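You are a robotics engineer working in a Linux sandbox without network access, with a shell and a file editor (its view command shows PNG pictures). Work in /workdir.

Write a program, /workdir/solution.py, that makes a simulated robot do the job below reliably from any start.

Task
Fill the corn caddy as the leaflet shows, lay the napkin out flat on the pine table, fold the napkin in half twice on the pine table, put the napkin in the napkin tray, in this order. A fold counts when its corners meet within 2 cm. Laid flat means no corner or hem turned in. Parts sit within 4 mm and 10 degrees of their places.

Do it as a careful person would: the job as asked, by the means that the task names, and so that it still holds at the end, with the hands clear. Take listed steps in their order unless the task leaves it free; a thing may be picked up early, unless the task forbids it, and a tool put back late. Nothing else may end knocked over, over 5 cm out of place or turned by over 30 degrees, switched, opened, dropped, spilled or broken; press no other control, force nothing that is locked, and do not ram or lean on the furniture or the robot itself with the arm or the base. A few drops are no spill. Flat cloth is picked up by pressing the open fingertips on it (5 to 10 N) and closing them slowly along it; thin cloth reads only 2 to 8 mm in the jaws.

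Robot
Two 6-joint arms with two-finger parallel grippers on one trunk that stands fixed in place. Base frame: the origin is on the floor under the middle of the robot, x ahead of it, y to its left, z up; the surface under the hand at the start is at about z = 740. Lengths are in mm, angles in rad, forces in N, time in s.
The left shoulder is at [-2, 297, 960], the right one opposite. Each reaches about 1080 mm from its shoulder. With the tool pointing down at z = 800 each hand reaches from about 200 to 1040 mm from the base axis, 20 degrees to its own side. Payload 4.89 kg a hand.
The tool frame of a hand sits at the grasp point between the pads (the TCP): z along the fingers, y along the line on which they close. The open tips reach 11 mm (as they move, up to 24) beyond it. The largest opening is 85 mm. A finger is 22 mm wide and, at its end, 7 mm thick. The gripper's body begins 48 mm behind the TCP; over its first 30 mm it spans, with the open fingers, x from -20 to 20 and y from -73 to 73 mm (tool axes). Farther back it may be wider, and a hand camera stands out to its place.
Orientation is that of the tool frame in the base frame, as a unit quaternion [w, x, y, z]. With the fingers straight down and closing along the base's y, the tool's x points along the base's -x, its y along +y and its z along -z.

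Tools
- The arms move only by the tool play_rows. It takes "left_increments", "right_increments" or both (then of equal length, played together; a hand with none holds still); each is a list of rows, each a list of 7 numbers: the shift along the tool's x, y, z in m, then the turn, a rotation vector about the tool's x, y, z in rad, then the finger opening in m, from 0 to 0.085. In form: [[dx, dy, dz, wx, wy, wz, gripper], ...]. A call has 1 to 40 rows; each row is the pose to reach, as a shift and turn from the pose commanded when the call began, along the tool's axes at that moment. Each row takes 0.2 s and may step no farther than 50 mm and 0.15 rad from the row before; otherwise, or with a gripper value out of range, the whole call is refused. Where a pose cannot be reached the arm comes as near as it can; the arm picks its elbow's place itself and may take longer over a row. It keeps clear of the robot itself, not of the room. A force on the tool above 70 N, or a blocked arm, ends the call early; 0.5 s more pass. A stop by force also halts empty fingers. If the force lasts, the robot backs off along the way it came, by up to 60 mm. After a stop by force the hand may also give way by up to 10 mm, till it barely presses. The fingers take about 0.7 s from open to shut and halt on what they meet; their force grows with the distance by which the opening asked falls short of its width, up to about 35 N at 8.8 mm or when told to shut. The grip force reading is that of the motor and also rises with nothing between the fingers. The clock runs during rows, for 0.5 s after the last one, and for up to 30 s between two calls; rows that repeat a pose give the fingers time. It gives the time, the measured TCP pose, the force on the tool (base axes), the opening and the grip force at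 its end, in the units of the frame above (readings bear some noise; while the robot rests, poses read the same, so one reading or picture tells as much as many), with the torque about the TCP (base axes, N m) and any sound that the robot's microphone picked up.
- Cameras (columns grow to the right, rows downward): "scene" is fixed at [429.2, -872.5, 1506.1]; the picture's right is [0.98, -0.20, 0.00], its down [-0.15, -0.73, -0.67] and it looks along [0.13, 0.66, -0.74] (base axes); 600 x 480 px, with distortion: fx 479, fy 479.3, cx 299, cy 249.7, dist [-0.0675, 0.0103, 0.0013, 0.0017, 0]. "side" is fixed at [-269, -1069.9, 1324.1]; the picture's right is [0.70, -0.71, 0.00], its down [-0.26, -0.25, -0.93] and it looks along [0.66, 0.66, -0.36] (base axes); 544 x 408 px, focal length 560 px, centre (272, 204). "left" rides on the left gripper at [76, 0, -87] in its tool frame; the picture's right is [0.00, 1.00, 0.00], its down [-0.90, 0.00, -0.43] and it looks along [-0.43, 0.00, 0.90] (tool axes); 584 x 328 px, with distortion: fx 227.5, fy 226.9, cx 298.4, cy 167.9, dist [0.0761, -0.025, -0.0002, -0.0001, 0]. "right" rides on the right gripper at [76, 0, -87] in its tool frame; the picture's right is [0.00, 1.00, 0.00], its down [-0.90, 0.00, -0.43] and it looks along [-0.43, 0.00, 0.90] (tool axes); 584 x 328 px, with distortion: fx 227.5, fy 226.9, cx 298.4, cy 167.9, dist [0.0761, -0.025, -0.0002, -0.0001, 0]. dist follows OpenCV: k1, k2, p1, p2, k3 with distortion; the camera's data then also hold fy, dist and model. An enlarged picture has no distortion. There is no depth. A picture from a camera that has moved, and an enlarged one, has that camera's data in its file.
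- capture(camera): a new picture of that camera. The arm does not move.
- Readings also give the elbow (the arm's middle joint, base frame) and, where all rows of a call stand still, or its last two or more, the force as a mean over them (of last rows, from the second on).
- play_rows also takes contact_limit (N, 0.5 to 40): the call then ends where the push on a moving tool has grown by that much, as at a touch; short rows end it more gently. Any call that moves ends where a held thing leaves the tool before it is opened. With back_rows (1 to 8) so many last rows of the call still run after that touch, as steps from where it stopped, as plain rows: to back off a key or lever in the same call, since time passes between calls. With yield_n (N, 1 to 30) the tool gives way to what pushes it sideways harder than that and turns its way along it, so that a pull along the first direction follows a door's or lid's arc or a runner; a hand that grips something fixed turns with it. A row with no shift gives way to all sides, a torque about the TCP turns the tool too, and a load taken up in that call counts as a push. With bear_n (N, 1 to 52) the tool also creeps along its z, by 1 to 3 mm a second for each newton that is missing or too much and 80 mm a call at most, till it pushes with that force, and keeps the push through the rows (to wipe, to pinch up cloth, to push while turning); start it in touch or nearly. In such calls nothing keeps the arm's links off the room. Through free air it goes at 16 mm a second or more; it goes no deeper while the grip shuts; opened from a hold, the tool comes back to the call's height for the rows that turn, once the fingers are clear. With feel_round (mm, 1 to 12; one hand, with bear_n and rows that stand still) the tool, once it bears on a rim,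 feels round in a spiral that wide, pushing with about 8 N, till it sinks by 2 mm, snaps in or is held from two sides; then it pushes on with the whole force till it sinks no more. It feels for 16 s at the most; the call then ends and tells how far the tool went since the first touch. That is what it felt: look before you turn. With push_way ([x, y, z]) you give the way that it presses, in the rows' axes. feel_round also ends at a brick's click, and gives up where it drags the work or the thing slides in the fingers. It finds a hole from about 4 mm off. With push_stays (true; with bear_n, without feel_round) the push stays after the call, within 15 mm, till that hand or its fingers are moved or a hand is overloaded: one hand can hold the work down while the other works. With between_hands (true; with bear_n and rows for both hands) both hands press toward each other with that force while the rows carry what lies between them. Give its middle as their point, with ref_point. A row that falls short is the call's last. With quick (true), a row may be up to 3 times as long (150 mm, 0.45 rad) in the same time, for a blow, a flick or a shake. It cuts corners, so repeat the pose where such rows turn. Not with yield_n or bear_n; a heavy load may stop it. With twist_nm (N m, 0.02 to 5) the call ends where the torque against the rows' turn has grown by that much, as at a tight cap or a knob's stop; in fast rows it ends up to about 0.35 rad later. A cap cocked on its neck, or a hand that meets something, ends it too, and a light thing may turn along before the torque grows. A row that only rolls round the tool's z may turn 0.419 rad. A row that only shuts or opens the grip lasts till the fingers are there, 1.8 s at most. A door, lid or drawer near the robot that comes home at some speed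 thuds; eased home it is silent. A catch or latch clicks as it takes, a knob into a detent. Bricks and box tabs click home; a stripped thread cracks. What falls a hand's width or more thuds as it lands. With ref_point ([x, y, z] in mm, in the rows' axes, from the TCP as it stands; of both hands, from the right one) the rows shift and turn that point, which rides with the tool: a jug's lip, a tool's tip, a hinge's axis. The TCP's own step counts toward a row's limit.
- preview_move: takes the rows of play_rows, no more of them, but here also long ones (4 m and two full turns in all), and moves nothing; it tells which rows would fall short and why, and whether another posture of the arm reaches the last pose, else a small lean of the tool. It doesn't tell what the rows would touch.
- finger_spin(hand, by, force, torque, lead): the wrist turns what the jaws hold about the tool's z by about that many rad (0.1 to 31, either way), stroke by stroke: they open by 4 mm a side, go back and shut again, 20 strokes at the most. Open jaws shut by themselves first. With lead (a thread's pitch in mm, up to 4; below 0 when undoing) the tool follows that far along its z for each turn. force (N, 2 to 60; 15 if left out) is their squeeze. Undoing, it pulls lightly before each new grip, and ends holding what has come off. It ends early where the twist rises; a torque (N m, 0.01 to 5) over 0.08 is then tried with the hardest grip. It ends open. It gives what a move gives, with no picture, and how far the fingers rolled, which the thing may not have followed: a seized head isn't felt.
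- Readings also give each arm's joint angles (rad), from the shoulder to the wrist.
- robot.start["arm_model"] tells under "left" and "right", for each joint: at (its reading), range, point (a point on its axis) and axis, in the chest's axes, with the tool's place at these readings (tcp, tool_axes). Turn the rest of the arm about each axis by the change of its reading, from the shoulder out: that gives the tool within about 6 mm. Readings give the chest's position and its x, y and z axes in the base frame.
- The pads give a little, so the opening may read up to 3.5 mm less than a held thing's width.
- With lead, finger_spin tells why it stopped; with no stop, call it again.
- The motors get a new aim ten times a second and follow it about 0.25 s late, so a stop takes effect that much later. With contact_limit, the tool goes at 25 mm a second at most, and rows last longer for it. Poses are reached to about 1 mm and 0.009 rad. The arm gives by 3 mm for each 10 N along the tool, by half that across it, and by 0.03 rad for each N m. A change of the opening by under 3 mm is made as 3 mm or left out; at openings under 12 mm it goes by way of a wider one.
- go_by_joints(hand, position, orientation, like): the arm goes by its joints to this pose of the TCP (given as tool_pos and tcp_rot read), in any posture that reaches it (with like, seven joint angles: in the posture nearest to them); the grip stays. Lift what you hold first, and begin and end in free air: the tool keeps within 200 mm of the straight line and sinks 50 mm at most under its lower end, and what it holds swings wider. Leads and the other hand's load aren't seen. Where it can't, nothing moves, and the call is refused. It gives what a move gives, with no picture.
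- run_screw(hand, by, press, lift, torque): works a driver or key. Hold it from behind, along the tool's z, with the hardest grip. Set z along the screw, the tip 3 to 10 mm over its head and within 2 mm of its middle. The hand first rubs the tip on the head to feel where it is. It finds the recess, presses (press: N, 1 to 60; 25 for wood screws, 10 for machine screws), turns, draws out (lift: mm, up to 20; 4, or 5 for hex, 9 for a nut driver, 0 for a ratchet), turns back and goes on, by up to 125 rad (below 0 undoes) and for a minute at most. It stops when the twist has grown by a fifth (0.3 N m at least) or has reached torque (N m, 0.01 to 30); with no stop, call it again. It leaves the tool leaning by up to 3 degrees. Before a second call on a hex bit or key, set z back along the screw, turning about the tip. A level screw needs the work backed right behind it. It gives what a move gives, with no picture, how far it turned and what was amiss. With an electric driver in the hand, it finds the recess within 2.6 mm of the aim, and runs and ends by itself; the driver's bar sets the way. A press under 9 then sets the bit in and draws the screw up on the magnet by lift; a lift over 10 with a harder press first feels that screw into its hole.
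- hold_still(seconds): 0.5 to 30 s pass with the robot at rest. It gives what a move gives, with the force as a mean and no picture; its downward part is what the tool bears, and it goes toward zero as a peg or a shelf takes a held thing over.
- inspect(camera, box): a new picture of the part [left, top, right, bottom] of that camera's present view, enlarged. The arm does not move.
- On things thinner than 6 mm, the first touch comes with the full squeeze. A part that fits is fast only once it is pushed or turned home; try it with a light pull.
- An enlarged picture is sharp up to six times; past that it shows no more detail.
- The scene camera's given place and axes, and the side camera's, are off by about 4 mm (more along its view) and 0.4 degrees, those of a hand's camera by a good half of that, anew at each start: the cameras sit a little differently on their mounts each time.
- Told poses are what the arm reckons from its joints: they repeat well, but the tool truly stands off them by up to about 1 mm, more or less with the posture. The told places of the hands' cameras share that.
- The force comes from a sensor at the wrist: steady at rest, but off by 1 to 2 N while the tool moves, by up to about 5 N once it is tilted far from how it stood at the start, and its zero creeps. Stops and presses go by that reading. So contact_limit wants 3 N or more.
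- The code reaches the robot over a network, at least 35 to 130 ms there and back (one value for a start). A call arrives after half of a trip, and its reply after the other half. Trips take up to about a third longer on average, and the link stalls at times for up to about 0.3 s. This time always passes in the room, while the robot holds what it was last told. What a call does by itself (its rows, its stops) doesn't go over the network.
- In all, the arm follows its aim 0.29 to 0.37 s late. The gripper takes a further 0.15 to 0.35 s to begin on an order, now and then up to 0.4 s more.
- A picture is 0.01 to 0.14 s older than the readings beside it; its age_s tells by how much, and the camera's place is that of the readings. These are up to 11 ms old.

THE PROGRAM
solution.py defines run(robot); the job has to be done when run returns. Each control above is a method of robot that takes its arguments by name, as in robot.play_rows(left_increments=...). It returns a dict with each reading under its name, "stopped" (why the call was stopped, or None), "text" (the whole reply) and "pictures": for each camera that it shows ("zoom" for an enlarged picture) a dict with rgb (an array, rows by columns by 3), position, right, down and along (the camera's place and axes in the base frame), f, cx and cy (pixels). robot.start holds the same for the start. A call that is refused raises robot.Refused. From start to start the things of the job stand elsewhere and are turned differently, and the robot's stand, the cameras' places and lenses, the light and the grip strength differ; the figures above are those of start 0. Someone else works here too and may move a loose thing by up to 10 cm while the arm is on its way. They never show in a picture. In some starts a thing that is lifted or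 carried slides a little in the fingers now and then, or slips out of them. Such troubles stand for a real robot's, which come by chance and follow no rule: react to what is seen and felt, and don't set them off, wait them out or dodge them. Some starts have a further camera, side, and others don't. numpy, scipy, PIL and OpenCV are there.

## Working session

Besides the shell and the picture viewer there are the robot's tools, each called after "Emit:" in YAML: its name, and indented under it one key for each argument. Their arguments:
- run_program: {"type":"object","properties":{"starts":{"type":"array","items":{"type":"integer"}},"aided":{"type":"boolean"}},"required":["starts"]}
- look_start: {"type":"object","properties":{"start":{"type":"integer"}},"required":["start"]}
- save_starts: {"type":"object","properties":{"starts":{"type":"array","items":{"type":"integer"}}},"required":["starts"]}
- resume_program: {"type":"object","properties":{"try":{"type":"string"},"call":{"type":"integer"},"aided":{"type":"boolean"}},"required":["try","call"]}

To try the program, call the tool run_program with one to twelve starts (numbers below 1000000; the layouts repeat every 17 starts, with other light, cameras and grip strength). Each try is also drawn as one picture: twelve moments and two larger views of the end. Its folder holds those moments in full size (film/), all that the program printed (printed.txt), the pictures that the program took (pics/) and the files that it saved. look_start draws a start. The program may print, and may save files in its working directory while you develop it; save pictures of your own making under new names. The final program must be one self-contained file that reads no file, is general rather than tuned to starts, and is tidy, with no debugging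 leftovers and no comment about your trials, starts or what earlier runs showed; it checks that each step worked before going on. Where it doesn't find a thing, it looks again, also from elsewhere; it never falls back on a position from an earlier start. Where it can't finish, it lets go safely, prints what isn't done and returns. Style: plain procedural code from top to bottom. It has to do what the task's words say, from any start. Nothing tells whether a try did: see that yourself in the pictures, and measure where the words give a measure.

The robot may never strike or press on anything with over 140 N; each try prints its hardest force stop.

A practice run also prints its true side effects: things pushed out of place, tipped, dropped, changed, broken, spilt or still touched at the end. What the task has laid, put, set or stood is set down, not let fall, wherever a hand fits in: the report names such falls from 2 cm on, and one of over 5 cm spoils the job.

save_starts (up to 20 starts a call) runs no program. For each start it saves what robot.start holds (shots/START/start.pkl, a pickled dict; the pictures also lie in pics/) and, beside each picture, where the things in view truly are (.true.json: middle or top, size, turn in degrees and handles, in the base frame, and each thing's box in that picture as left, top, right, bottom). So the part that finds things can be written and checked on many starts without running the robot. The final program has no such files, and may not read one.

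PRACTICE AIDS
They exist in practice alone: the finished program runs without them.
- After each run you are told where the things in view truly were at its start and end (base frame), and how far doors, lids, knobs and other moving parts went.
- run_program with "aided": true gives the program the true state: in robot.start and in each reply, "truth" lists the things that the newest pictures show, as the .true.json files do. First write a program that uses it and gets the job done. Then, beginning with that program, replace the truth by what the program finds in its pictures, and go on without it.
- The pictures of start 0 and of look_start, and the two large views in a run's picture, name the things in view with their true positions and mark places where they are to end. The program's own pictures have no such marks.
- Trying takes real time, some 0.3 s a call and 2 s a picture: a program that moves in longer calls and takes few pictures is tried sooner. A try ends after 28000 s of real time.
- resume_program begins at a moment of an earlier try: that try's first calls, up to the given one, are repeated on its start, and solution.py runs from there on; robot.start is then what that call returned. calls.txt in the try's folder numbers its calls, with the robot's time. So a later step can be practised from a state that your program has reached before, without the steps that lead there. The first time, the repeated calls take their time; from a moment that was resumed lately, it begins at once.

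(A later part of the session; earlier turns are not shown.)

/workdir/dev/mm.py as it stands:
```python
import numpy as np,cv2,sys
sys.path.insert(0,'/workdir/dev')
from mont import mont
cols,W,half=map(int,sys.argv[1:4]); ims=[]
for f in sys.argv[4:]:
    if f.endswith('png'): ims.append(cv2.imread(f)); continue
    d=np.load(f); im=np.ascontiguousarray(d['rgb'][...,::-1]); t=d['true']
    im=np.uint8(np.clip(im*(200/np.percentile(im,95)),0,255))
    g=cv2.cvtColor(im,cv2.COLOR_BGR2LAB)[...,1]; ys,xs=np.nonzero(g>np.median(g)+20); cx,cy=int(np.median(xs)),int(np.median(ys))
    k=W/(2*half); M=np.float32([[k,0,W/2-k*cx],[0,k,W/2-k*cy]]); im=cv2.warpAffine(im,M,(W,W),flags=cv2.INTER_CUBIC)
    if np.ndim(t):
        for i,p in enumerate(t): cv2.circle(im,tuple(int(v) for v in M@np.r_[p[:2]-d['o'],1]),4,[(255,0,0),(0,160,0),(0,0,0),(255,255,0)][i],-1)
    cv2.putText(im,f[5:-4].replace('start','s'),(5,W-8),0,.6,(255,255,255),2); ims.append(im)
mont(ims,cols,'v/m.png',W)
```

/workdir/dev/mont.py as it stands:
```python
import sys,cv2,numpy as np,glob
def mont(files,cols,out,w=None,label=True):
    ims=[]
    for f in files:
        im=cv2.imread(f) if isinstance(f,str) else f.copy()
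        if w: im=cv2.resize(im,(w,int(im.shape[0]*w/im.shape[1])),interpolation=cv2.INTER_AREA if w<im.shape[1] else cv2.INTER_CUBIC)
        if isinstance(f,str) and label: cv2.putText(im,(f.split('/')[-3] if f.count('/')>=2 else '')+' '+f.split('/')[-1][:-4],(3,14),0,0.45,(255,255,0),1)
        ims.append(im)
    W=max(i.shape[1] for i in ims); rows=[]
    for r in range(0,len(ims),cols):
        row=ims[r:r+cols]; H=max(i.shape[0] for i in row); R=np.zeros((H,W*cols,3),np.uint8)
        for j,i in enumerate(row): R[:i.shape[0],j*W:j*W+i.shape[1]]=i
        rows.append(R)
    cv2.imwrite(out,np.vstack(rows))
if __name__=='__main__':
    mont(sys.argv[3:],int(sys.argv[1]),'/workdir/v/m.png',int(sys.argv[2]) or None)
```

Emit:
resume_program:
  try: "010_start11"
  call: 33
  aided: true

```text
start 11: the program ran to its end; ended at 112 s after 15 calls; force stops 0; side effects: none; picture: runs/020_start11/film.png
truly, at the start (base frame, mm): corn caddy middle [318.0, -331.0, 756.0], turned -94.0 degrees; salt shaker middle [531.0, -254.0, 784.0], turned -120.0 degrees; chili shaker middle [612.0, -430.0, 757.0], turned 89.0 degrees; lavender shaker middle [621.0, -239.0, 772.0], turned -121.0 degrees; butter cup middle [464.0, -509.0, 760.0], turned 149.0 degrees; butter cup lid middle [447.0, -366.0, 764.0], turned -73.0 degrees; corn holder middle [664.0, -298.0, 749.0], turned 21.0 degrees; corn holder middle [520.0, -413.0, 761.0], turned -135.0 degrees; napkin middle [439.0, 38.0, 761.0], its own corners [[450.0, -60.0, 741.0], [362.0, 9.0, 741.0], [498.0, 124.0, 741.0], [488.0, 30.0, 796.0]], 24% lying open; pine table top [598.0, -190.0, 740.0], turned 90.0 degrees; napkin tray top [349.0, 335.0, 746.0], turned -83.0 degrees; seasoning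 board middle [491.0, -327.0, 758.0], turned -92.0 degrees; caddy leaflet middle [808.0, -222.0, 873.0], turned -86.0 degrees; blue t-shirt middle [588.0, -816.0, 768.0], its own corners (two of the hem, then the upper outer ends) [[525.0, -798.0, 742.0], [554.0, -885.0, 742.0], [584.0, -912.0, 741.0], [544.0, -733.0, 741.0]], the middle of its top edge [688.0, -837.0, 742.0], 20% lying open
truly, at the end (base frame, mm): corn caddy middle [318.0, -331.0, 756.0], turned -94.0 degrees; salt shaker middle [531.0, -254.0, 784.0], turned -120.0 degrees; chili shaker middle [612.0, -430.0, 757.0], turned 89.0 degrees; lavender shaker middle [621.0, -239.0, 772.0], turned -121.0 degrees; butter cup middle [464.0, -509.0, 760.0], turned 149.0 degrees; butter cup lid middle [447.0, -366.0, 764.0], turned -73.0 degrees; corn holder middle [664.0, -298.0, 749.0], turned 21.0 degrees; corn holder middle [520.0, -413.0, 761.0], turned -135.0 degrees; napkin middle [401.0, -49.0, 746.0], its own corners [[536.0, -57.0, 741.0], [438.0, -73.0, 741.0], [460.0, 56.0, 741.0], [474.0, 54.0, 741.0]], 31% lying open; pine table top [598.0, -190.0, 740.0], turned 90.0 degrees; napkin tray top [349.0, 335.0, 746.0], turned -83.0 degrees; napkin tray middle [349.0, 335.0, 755.0], turned -83.0 degrees
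```

```bash
cd /workdir; for d in runs/01[89]* runs/020*; do echo $d; cut -c1-200 $d/log.txt; done; f=""; for d in runs/01[89]* runs/020*; do f="$f $(ls $d/pics/*zoom.png | tail -2 | head -1) $d/map02.npz"; done;  python3 dev/mm.py 4 480 130 $f $(ls runs/020*/pics/*zoom.png | tail -3 | head -1)
```

```text
runs/018_start11
82.8 V 0
83.8 VIEW 1 share 0.50 open 0.49 miss None box [171, 352, 173, 348] gaps [345, 344, 3, 6, 348, 341] z [1, 11, 12, 2] real 4
95.9 F [[420,68,770],[420,-79,766]] [41.5, 4.0]
99.5 H [[419,-12,766],[419,-160,766]] [4.7, 4.0]
100.6 up [[418,-14,798],[418,-159,798]] [4.3, 4.0]
103.7 hang [[560,70,939],[560,-70,940]] [4.3, 4.0]
106.1 laid [[315,69,771],[315,-72,771]] [4.7, 4.3]
110.5 VIEW 2 share 0.26 open 0.26 miss None box [178, 172, 181, 175] gaps [9, 18, 14, 5, 20, 6] z [2, 2, 1, 4] real 176
runs/019_start11
82.8 V 1
83.8 VIEW 1 share 0.50 open 0.49 miss None box [171, 352, 173, 348] gaps [345, 344, 3, 6, 348, 341] z [1, 11, 12, 2] real 2
95.7 F [[420,68,770],[420,-79,766]] [41.5, 3.7]
99.3 H [[419,-12,766],[419,-160,766]] [3.1, 3.7]
100.9 up [[418,-14,796],[418,-159,796]] [1.9, 3.7]
104.0 hang [[561,68,940],[560,-70,940]] [1.9, 3.7]
106.4 laid [[314,71,771],[314,-72,772]] [1.9, 4.3]
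111.3 VIEW 2 share 0.26 open 0.25 miss None box [177, 176, 180, 178] gaps [9, 18, 13, 3, 20, 7] z [2, 1, 1, 4] real 218
runs/020_start11
82.8 V 2
83.8 VIEW 1 share 0.50 open 0.49 miss None box [171, 352, 173, 348] gaps [345, 344, 3, 6, 348, 341] z [1, 11, 12, 2] real 4
90.0 F [[420,73,770],[420,-61,766]] [41.5, 1.9]
96.6 H [[420,72,765],[419,-67,766]] [7.8, 1.9]
97.6 up [[420,71,798],[420,-66,800]] [7.8, 1.9]
100.7 hang [[560,64,939],[560,-67,940]] [7.8, 1.9]
103.1 laid [[315,66,770],[315,-68,770]] [7.8, 1.9]
112.1 VIEW 2 share 0.31 open 0.31 miss None box [182, 189, 223, 257] gaps [99, 14, 131, 127, 136, 132] z [1, 1, 1, 1] real 242
```

View /workdir/v/m.png

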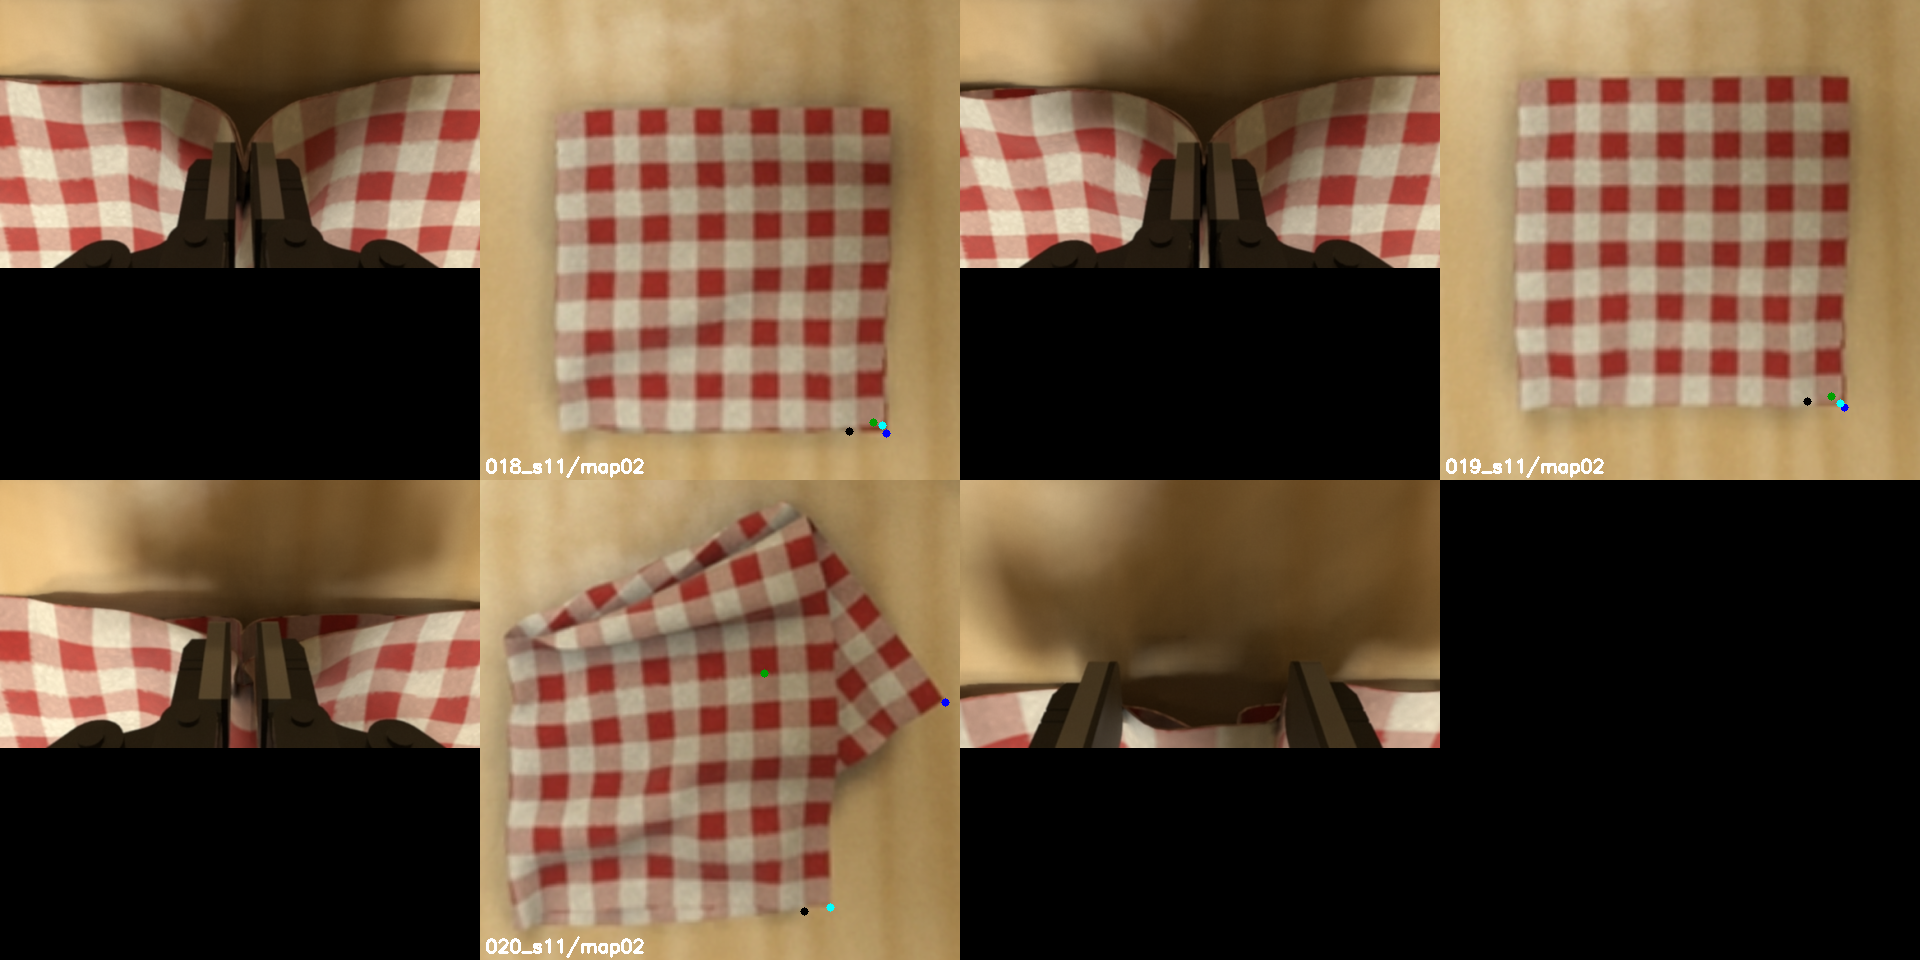

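```bash
cd /workdir; ls; wc -l src/* dev/*
```

```text
dev
pics
runs
shots
solution.py
src
start0
v
   204 src/10_base.py
   152 src/50_cloth.py
   279 src/60_napkin.py
    82 dev/base0.py
    37 dev/cam.py
   148 dev/cloth.py
    27 dev/devtools.py
    16 dev/e1.py
    36 dev/e10.py
    30 dev/e11.py
    15 dev/e2.py
    64 dev/e3.py
    14 dev/e4.py
   102 dev/e5.py
   179 dev/e6.py
   184 dev/e7.py
    43 dev/e8.py
    54 dev/e9.py
    18 dev/flatview.py
    29 dev/kin.py
     2 dev/last.sh
     3 dev/logs.sh
    12 dev/maps.py
    14 dev/mm.py
    16 dev/mont.py
   158 dev/nap0.py
    18 dev/prim.py
    20 dev/t.py
     7 dev/t2.py
  1963 total
```

```bash
cd /workdir; cat src/10_base.py src/50_cloth.py
```

```text
"""Fills the corn caddy, then spreads the napkin, folds it twice and lays it in its tray.

Lengths are in mm and angles in degrees, in the base frame.
"""
import re
import time  #dev

import cv2
import numpy as np
from scipy import ndimage, optimize
from scipy.spatial.transform import Rotation

TABLE = 740.0                       # height of the table top
TIP = 24.0                          # shut fingertips reach this far beyond the TCP
HANDS = ('left', 'right')
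ARM_AXIS = {'left': np.array([60.0, 420.0]), 'right': np.array([60.0, -420.0])}
UP = np.array([0.0, 0.0, 1.0])

state = {}                          # the robot, its newest readings and what has been found


# ---------------------------------------------------------------- geometry

def unit(v):
    return np.asarray(v, float) / (np.linalg.norm(v) + 1e-12)


def dist(a, b):
    return np.linalg.norm(np.subtract(a, b), axis=-1)


def heading(v):
    return np.degrees(np.arctan2(v[1], v[0]))


def towards(angle):
    return np.array([np.cos(np.radians(angle)), np.sin(np.radians(angle))])


def left_of(u):
    return np.stack([-u[..., 1], u[..., 0]], -1)


def wrap(angle, period=360):
    return (angle + period / 2) % period - period / 2


def at_height(p, z):
    return np.array([p[0], p[1], z], float)


def turned(axis, angle):
    return Rotation.from_rotvec(unit(axis) * np.radians(angle)).as_matrix()


def down(yaw, tilt=0):
    """The tool pointing down with its camera on the side opposite `yaw`; `tilt` swings the fingers towards `yaw`."""
    return turned(UP, yaw) @ np.diag([-1.0, 1.0, -1.0]) @ turned([0, 1, 0], -tilt)


# ---------------------------------------------------------------- moving

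def act(name, **args):
    reply = getattr(state['robot'], name)(**args)
    if 'left_tool_pos' in reply:
        state['now'] = reply
    if 'truth' in reply: state['truth'] = reply['truth']  #dev
    if reply.get('stopped'): log('stopped', name, reply['stopped'][:90])  #dev
    return reply


def pose(hand):
    w, x, y, z = state['now'][hand + '_tcp_rot']
    return np.array(state['now'][hand + '_tool_pos'], float), Rotation.from_quat([x, y, z, w]).as_matrix()


def width(hand):
    return state['now'][hand + '_width']


def track_of(legs, step, turn):
    """Cuts legs into rows. A leg maps a hand to (place, axes, opening), None for unchanged; 'rows' is its least length."""
    hands = [h for h in HANDS if any(h in leg for leg in legs)]
    last = {h: (*pose(h), state['opening'][h]) for h in hands}
    track = []
    for leg in legs:
        goal, spin, rows = {}, {}, leg.get('rows', 1)
        for h in hands:
            asked = (*leg.get(h, ()), None, None, None)
            goal[h] = [old if new is None else np.array(new, float) for old, new in zip(last[h], asked)]
            spin[h] = Rotation.from_matrix(last[h][1].T @ goal[h][1]).as_rotvec()
            rows = max(rows, int(np.ceil(max(dist(goal[h][0], last[h][0]) / step, np.linalg.norm(spin[h]) / turn))))
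        for f in np.arange(1, rows + 1) / rows:
            track.append({h: (last[h][0] + (goal[h][0] - last[h][0]) * f,
                              last[h][1] @ Rotation.from_rotvec(spin[h] * f).as_matrix(),
                              last[h][2] + (goal[h][2] - last[h][2]) * f) for h in hands})
        last = goal
    return track


def increments(track):
    rows = {}
    for h in track[0]:
        p, R = pose(h)
        rows[h + '_increments'] = [[*(R.T @ (row[h][0] - p) / 1000).tolist(),
                                    *Rotation.from_matrix(R.T @ row[h][1]).as_rotvec().tolist(),
                                    float(np.clip(row[h][2], 0, 85)) / 1000] for row in track]
    return rows


def glide(legs, step=45, turn=0.135, carrying=False, **options):
    """Plays the legs and tells whether they ran to their end. Only a hand that is carrying stops for a lost hold."""
    track = track_of(legs, step, turn)
    while track:
        far = any(dist(track[0][h][0], pose(h)[0]) > 1.08 * step or
                  Rotation.from_matrix(pose(h)[1].T @ track[0][h][1]).magnitude() > 1.08 * turn for h in track[0])
        if far:
            track = track_of([track[0]], step, turn) + track[1:]
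        part = track[:40]
        stopped = act('play_rows', **increments(part), **options)['stopped']
        row = re.search(r'row (\d+)', stopped or '')
        done = min(int(row.group(1)), len(part)) if row else len(part)
        for h, (_, _, opening) in part[done - 1].items():
            state['opening'][h] = float(opening)
        if stopped and (carrying or 'left the tool' not in stopped):
            return False
        track = track[done - bool(stopped and done > 1):]
    return True


def hurry(legs, **options):
    return glide(legs, step=100, turn=0.3, quick=True, **options)


# ---------------------------------------------------------------- pictures

def capture(camera):
    return act('capture', camera=camera)['pictures'][camera]


def enlarge(camera, box):
    return act('inspect', camera=camera, box=[int(round(b)) for b in box])['pictures']['zoom']


def lens(pic):
    K = np.array([[pic['f'], 0, pic['cx']], [0, pic.get('fy', pic['f']), pic['cy']], [0, 0, 1.0]])
    return K, np.array(pic.get('dist', [0.0] * 5), float), np.array([pic['right'], pic['down'], pic['along']], float)


def project(pic, points):
    K, d, axes = lens(pic)
    c = (np.asarray(points, float) - pic['position']) @ axes.T
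    z = np.maximum(c[..., 2], 1e-3)
    x, y = c[..., 0] / z, c[..., 1] / z
    r2 = np.minimum(x * x + y * y, 3.0)
    k = 1 + d[0] * r2 + d[1] * r2 * r2
    u = x * k + 2 * d[2] * x * y + d[3] * (r2 + 2 * x * x)
    v = y * k + d[2] * (r2 + 2 * y * y) + 2 * d[3] * x * y
    return np.stack([K[0, 0] * u + K[0, 2], K[1, 1] * v + K[1, 2]], -1)


def rays(pic, pixels):
    K, d, axes = lens(pic)
    n = cv2.undistortPoints(np.asarray(pixels, float).reshape(-1, 1, 2), K, d).reshape(-1, 2)
    v = np.c_[n, np.ones(len(n))] @ axes
    return v / np.linalg.norm(v, axis=1, keepdims=True)


def on_plane(pic, pixels, z):
    v = rays(pic, pixels)
    return pic['position'] + v * ((z - pic['position'][2]) / v[:, 2])[:, None]


def top_map(pic, centre, half=300, z=TABLE + 2):
    """The picture redrawn from straight above at 1 mm a pixel, where it has data, and the place of its first pixel."""
    g = np.arange(-half, half, dtype=float)
    X, Y = np.meshgrid(centre[0] + g, centre[1] + g)
    px = project(pic, np.dstack([X, Y, np.full_like(X, z)])).astype(np.float32)
    h, w = pic['rgb'].shape[:2]
    seen = (px[..., 0] > 0) & (px[..., 0] < w - 1) & (px[..., 1] > 0) & (px[..., 1] < h - 1)
    return cv2.remap(pic['rgb'], px[..., 0], px[..., 1], cv2.INTER_LINEAR), seen, np.array(centre[:2], float) - half


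def disc(r):
    return cv2.getStructuringElement(cv2.MORPH_ELLIPSE, (2 * r + 1, 2 * r + 1))


def smooth(img, sigma):
    return cv2.GaussianBlur(np.float32(img), (0, 0), sigma)


def grow(mask, r):
    return cv2.distanceTransform(np.uint8(~(mask > 0)), cv2.DIST_L2, 5) <= r


def local_mean(img, where, sigma):
    if not where.any():
        return np.zeros_like(img)
    return (smooth(img * where, sigma) + 1e-3 * img[where].mean()) / (smooth(where, sigma) + 1e-3)


def sample(img, points):
    p = np.round(points).astype(int)
    return img[np.clip(p[..., 1], 0, img.shape[0] - 1), np.clip(p[..., 0], 0, img.shape[1] - 1)]


# ---------------------------------------------------------------- seeing the napkin

SIDE = 350.0                        # the napkin's side
CHECK = SIDE / 24                   # one square of its pattern


def cloth_map(rgb, seen):
    """Finds the red and white napkin in a top map: its mask, red squares, outline and the run of its weave."""
    L = np.log(smooth(rgb, 1.2) + 4)
    bg, rg = L[..., 2] - L[..., 1], L[..., 0] - L[..., 1]
    lit = seen & (L[..., 0] > np.percentile(L[..., 0][seen], 70) - 0.6)
    wood = lit & (bg < np.percentile(bg[lit], 45))
    tint = bg + 1.3 * rg
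    tint -= np.median(tint[wood])
    red = seen & (tint > 0.6) & (cv2.morphologyEx(tint, cv2.MORPH_TOPHAT, np.ones((25, 25))) > 0.5)
    peaks = red & (tint == cv2.dilate(tint, disc(7)))
    labels = cv2.connectedComponents(np.uint8(grow(red, 17)))[1]
    votes = np.bincount(labels[peaks], minlength=2)
    if votes.max() < 8:
        return None
    red &= labels == votes.argmax()
    level = np.median(tint[peaks & red])
    bright = L[..., 0] > local_mean(L[..., 0], red, 15) - 0.5
    sure = seen & grow(red, 24) & bright & (tint > 0.24 * level)
    sure = cv2.morphologyEx(np.uint8(sure), cv2.MORPH_OPEN, disc(2)) > 0
    inner = ndimage.binary_fill_holes(~grow(~grow(sure, 10), 11))
    bare = seen & ~grow(sure, 14) & (np.abs(tint) < 0.2) & bright
    hi, lo = local_mean(bg, sure & ~red, 14), local_mean(bg, bare, 14)
    pale = seen & grow(sure, 17) & bright & (bg > (hi + lo) / 2) & (bg > lo + 0.06)
    mask = ndimage.binary_fill_holes(pale | inner | (sure & (tint > 0.4 * level)))
    n, labels, stats, _ = cv2.connectedComponentsWithStats(cv2.morphologyEx(np.uint8(mask), cv2.MORPH_OPEN, disc(3)))
    if n < 2:
        return None
    mask = np.uint8(labels == 1 + stats[1:, 4].argmax())
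    inside = ~grow(mask == 0, 2)
    shade = np.exp(-rg)
    gy, gx = np.gradient(smooth((shade - local_mean(shade, inside, 15)) * inside, 3.5))
    saddle = (np.gradient(gx, axis=1) - np.gradient(gy, axis=0) + 2j * np.gradient(gx, axis=0)) * ~grow(mask == 0, 7)
    return {'mask': mask, 'red': (tint > 0.62 * level) & (mask > 0), 'outline': outline_of(mask),
            'weave': saddle * saddle / (np.abs(saddle) + 1e-9), 'share': mask.sum() / SIDE ** 2,
            'middle': np.array(ndimage.center_of_mass(mask))[::-1], 'cut': (grow(mask, 3) & ~seen).any()}


def outline_of(mask):
    """The outline at even steps of 2 mm, with the inside on its left."""
    P = max(cv2.findContours(mask, cv2.RETR_EXTERNAL, cv2.CHAIN_APPROX_NONE)[0], key=len)[:, 0].astype(float)
    if cv2.contourArea(P.astype(np.float32), True) < 0:
        P = P[::-1]
    P = ndimage.gaussian_filter1d(np.vstack([P, P[:1]]), 1.0, axis=0, mode='wrap')
    along = np.r_[0, np.cumsum(dist(P[1:], P[:-1]))]
    at = np.arange(0, along[-1], 2.0)
    return np.c_[np.interp(at, along, P[:, 0]), np.interp(at, along, P[:, 1])]


def hems(cloth):
    """Straight stretches of the outline that run with the weave, best first: (score, one end, other end, fit)."""
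    P = cloth['outline']
    along = np.roll(P, -6, 0) - np.roll(P, 6, 0)
    along /= np.linalg.norm(along, axis=1, keepdims=True) + 1e-9
    band = P[:, None] + np.arange(8, 24, 3)[None, :, None] * left_of(along)[:, None]
    weave = ndimage.gaussian_filter1d(sample(cloth['weave'], band).sum(1), 6, mode='wrap')
    skew = np.degrees(np.abs(np.angle(weave * np.exp(-4j * np.arctan2(along[:, 1], along[:, 0]))))) / 4
    good = np.clip((17 - skew) / 8, -1, 1)
    ends = {int(dist(P, v).argmin()) for v in cv2.approxPolyDP(P.astype(np.float32)[:, None], 3, True)[:, 0]}
    found = []
    for i in ends:
        for j in ends:
            length, run = dist(P[i], P[j]), np.arange(i, j + (j < i) * len(P) + 1) % len(P)
            if length < 120 or 2 * len(run) > min(1.13 * length, SIDE + 25):
                continue
            if (along[run[6:-6]] @ unit(P[j] - P[i])).min() > 0.72:
                fit = good[run[5:-5]].mean()
                found.append((2 * len(run) * fit, P[i], P[j], fit))
    return sorted(found, key=lambda hem: -hem[0])


def tips(cloth):
    """The pointed places of the outline and how pointed they are."""
    round_ = disc(35).astype(np.float32)
    sharp = 1 - sample(cv2.filter2D(np.float32(cloth['mask']), -1, round_ / round_.sum()), cloth['outline'])
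    peak = (sharp == ndimage.maximum_filter1d(sharp, 27, mode='wrap')) & (sharp > 0.55)
    return cloth['outline'][peak], sharp[peak]


def red_grid(cloth):
    """The red squares that hang together as one grid: their columns and rows, and their middles."""
    core = cv2.erode(np.uint8(cloth['red']), np.ones((3, 3)))
    _, _, stats, middles = cv2.connectedComponentsWithStats(core, connectivity=4)
    middles = middles[1:][(stats[1:, 4] > 12) & (stats[1:, 4] < 400)]
    if len(middles) < 9:
        return np.zeros((1, 2), int), np.zeros((1, 2))
    u = towards(np.degrees(np.angle(cloth['weave'].sum())) / 4) * 2 * CHECK
    first = int(dist(middles, middles.mean(0)).argmin())
    found, used, todo = {(0, 0): middles[first]}, {first}, [((0, 0), np.array([u, left_of(u)]))]
    for key, steps in todo:
        for axis, sign in ((0, 1), (0, -1), (1, 1), (1, -1)):
            beside = (key[0] + sign * (axis == 0), key[1] + sign * (axis == 1))
            off = dist(middles, found[key] + sign * steps[axis])
            k = int(off.argmin())
            if beside not in found and k not in used and off[k] <= 9:
                new = steps.copy()
                new[axis] = (steps[axis] + sign * (middles[k] - found[key])) / 2
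                found[beside] = middles[k]
                used.add(k)
                todo.append((beside, new))
    keys = np.array(list(found))
    return keys - keys.min(0), np.array(list(found.values()))


def on_cloth(known, seen, wanted):
    """Where the cloth's own points `wanted` lie, going by the nearby points `known` that are `seen`."""
    places = []
    for point in np.reshape(wanted, (-1, 2)):
        r = dist(known, point)
        weight = np.exp((r.min() - r) / 22)[:, None]
        places.append(np.linalg.lstsq(np.c_[np.ones(len(r)), known - point] * weight, seen * weight, rcond=None)[0][0])
    return np.array(places)


def flat_sheet(cloth):
    """For a napkin that shows all its squares: its rim side by side, how much is missing there, and its midlines."""
    keys, seen = red_grid(cloth)
    if len(keys) < 130 or (keys.max(0) != 11).any():
        return None
    depth = sample(cv2.distanceTransform(cloth['mask'], cv2.DIST_L2, 5), seen)
    first = [0.5 if np.median(depth[keys[:, k] == 0]) < np.median(depth[keys[:, k] == 11]) else 1.5 for k in (0, 1)]
    known = (2 * keys + first) * CHECK
    whole = ((known > CHECK) & (known < SIDE - CHECK)).all(1)
    s = np.linspace(0, SIDE, 25)
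    edge = np.vstack([np.c_[s, 0 * s], np.c_[0 * s + SIDE, s], np.c_[s[::-1], 0 * s + SIDE], np.c_[0 * s, s[::-1]]])
    rim = on_cloth(known[whole], seen[whole], edge).reshape(4, -1, 2)
    half, near, far = SIDE / 2, 15, SIDE - 15
    midlines = on_cloth(known[whole], seen[whole], [(near, half), (far, half), (half, near), (half, far)])
    return {'rim': rim, 'missing': sample(cv2.distanceTransform(1 - cloth['mask'], cv2.DIST_L2, 5), rim),
            'midlines': midlines.reshape(2, 2, 2)}


def box_of(cloth):
    """The corners of the four straight sides that fit the outline."""
    P = cloth['outline']
    box = cv2.boxPoints(cv2.minAreaRect(P.astype(np.float32))).astype(float)
    normals, offsets = [], []
    for a, b in zip(box, np.roll(box, -1, 0)):
        along, off = (P - a) @ unit(b - a), np.abs((P - a) @ left_of(unit(b - a)))
        side = P[(along > 15) & (along < dist(a, b) - 15) & (off < 35)]
        line = cv2.fitLine(np.float32(side if len(side) > 8 else [a, b]), cv2.DIST_HUBER, 0, 0.01, 0.01).ravel()
        normals.append(left_of(line[:2]))
        offsets.append(left_of(line[:2]) @ line[2:])
    return np.array([np.linalg.lstsq(np.array([normals[k - 1], normals[k]]), [offsets[k - 1], offsets[k]], rcond=None)[0]
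                     for k in range(4)])
```

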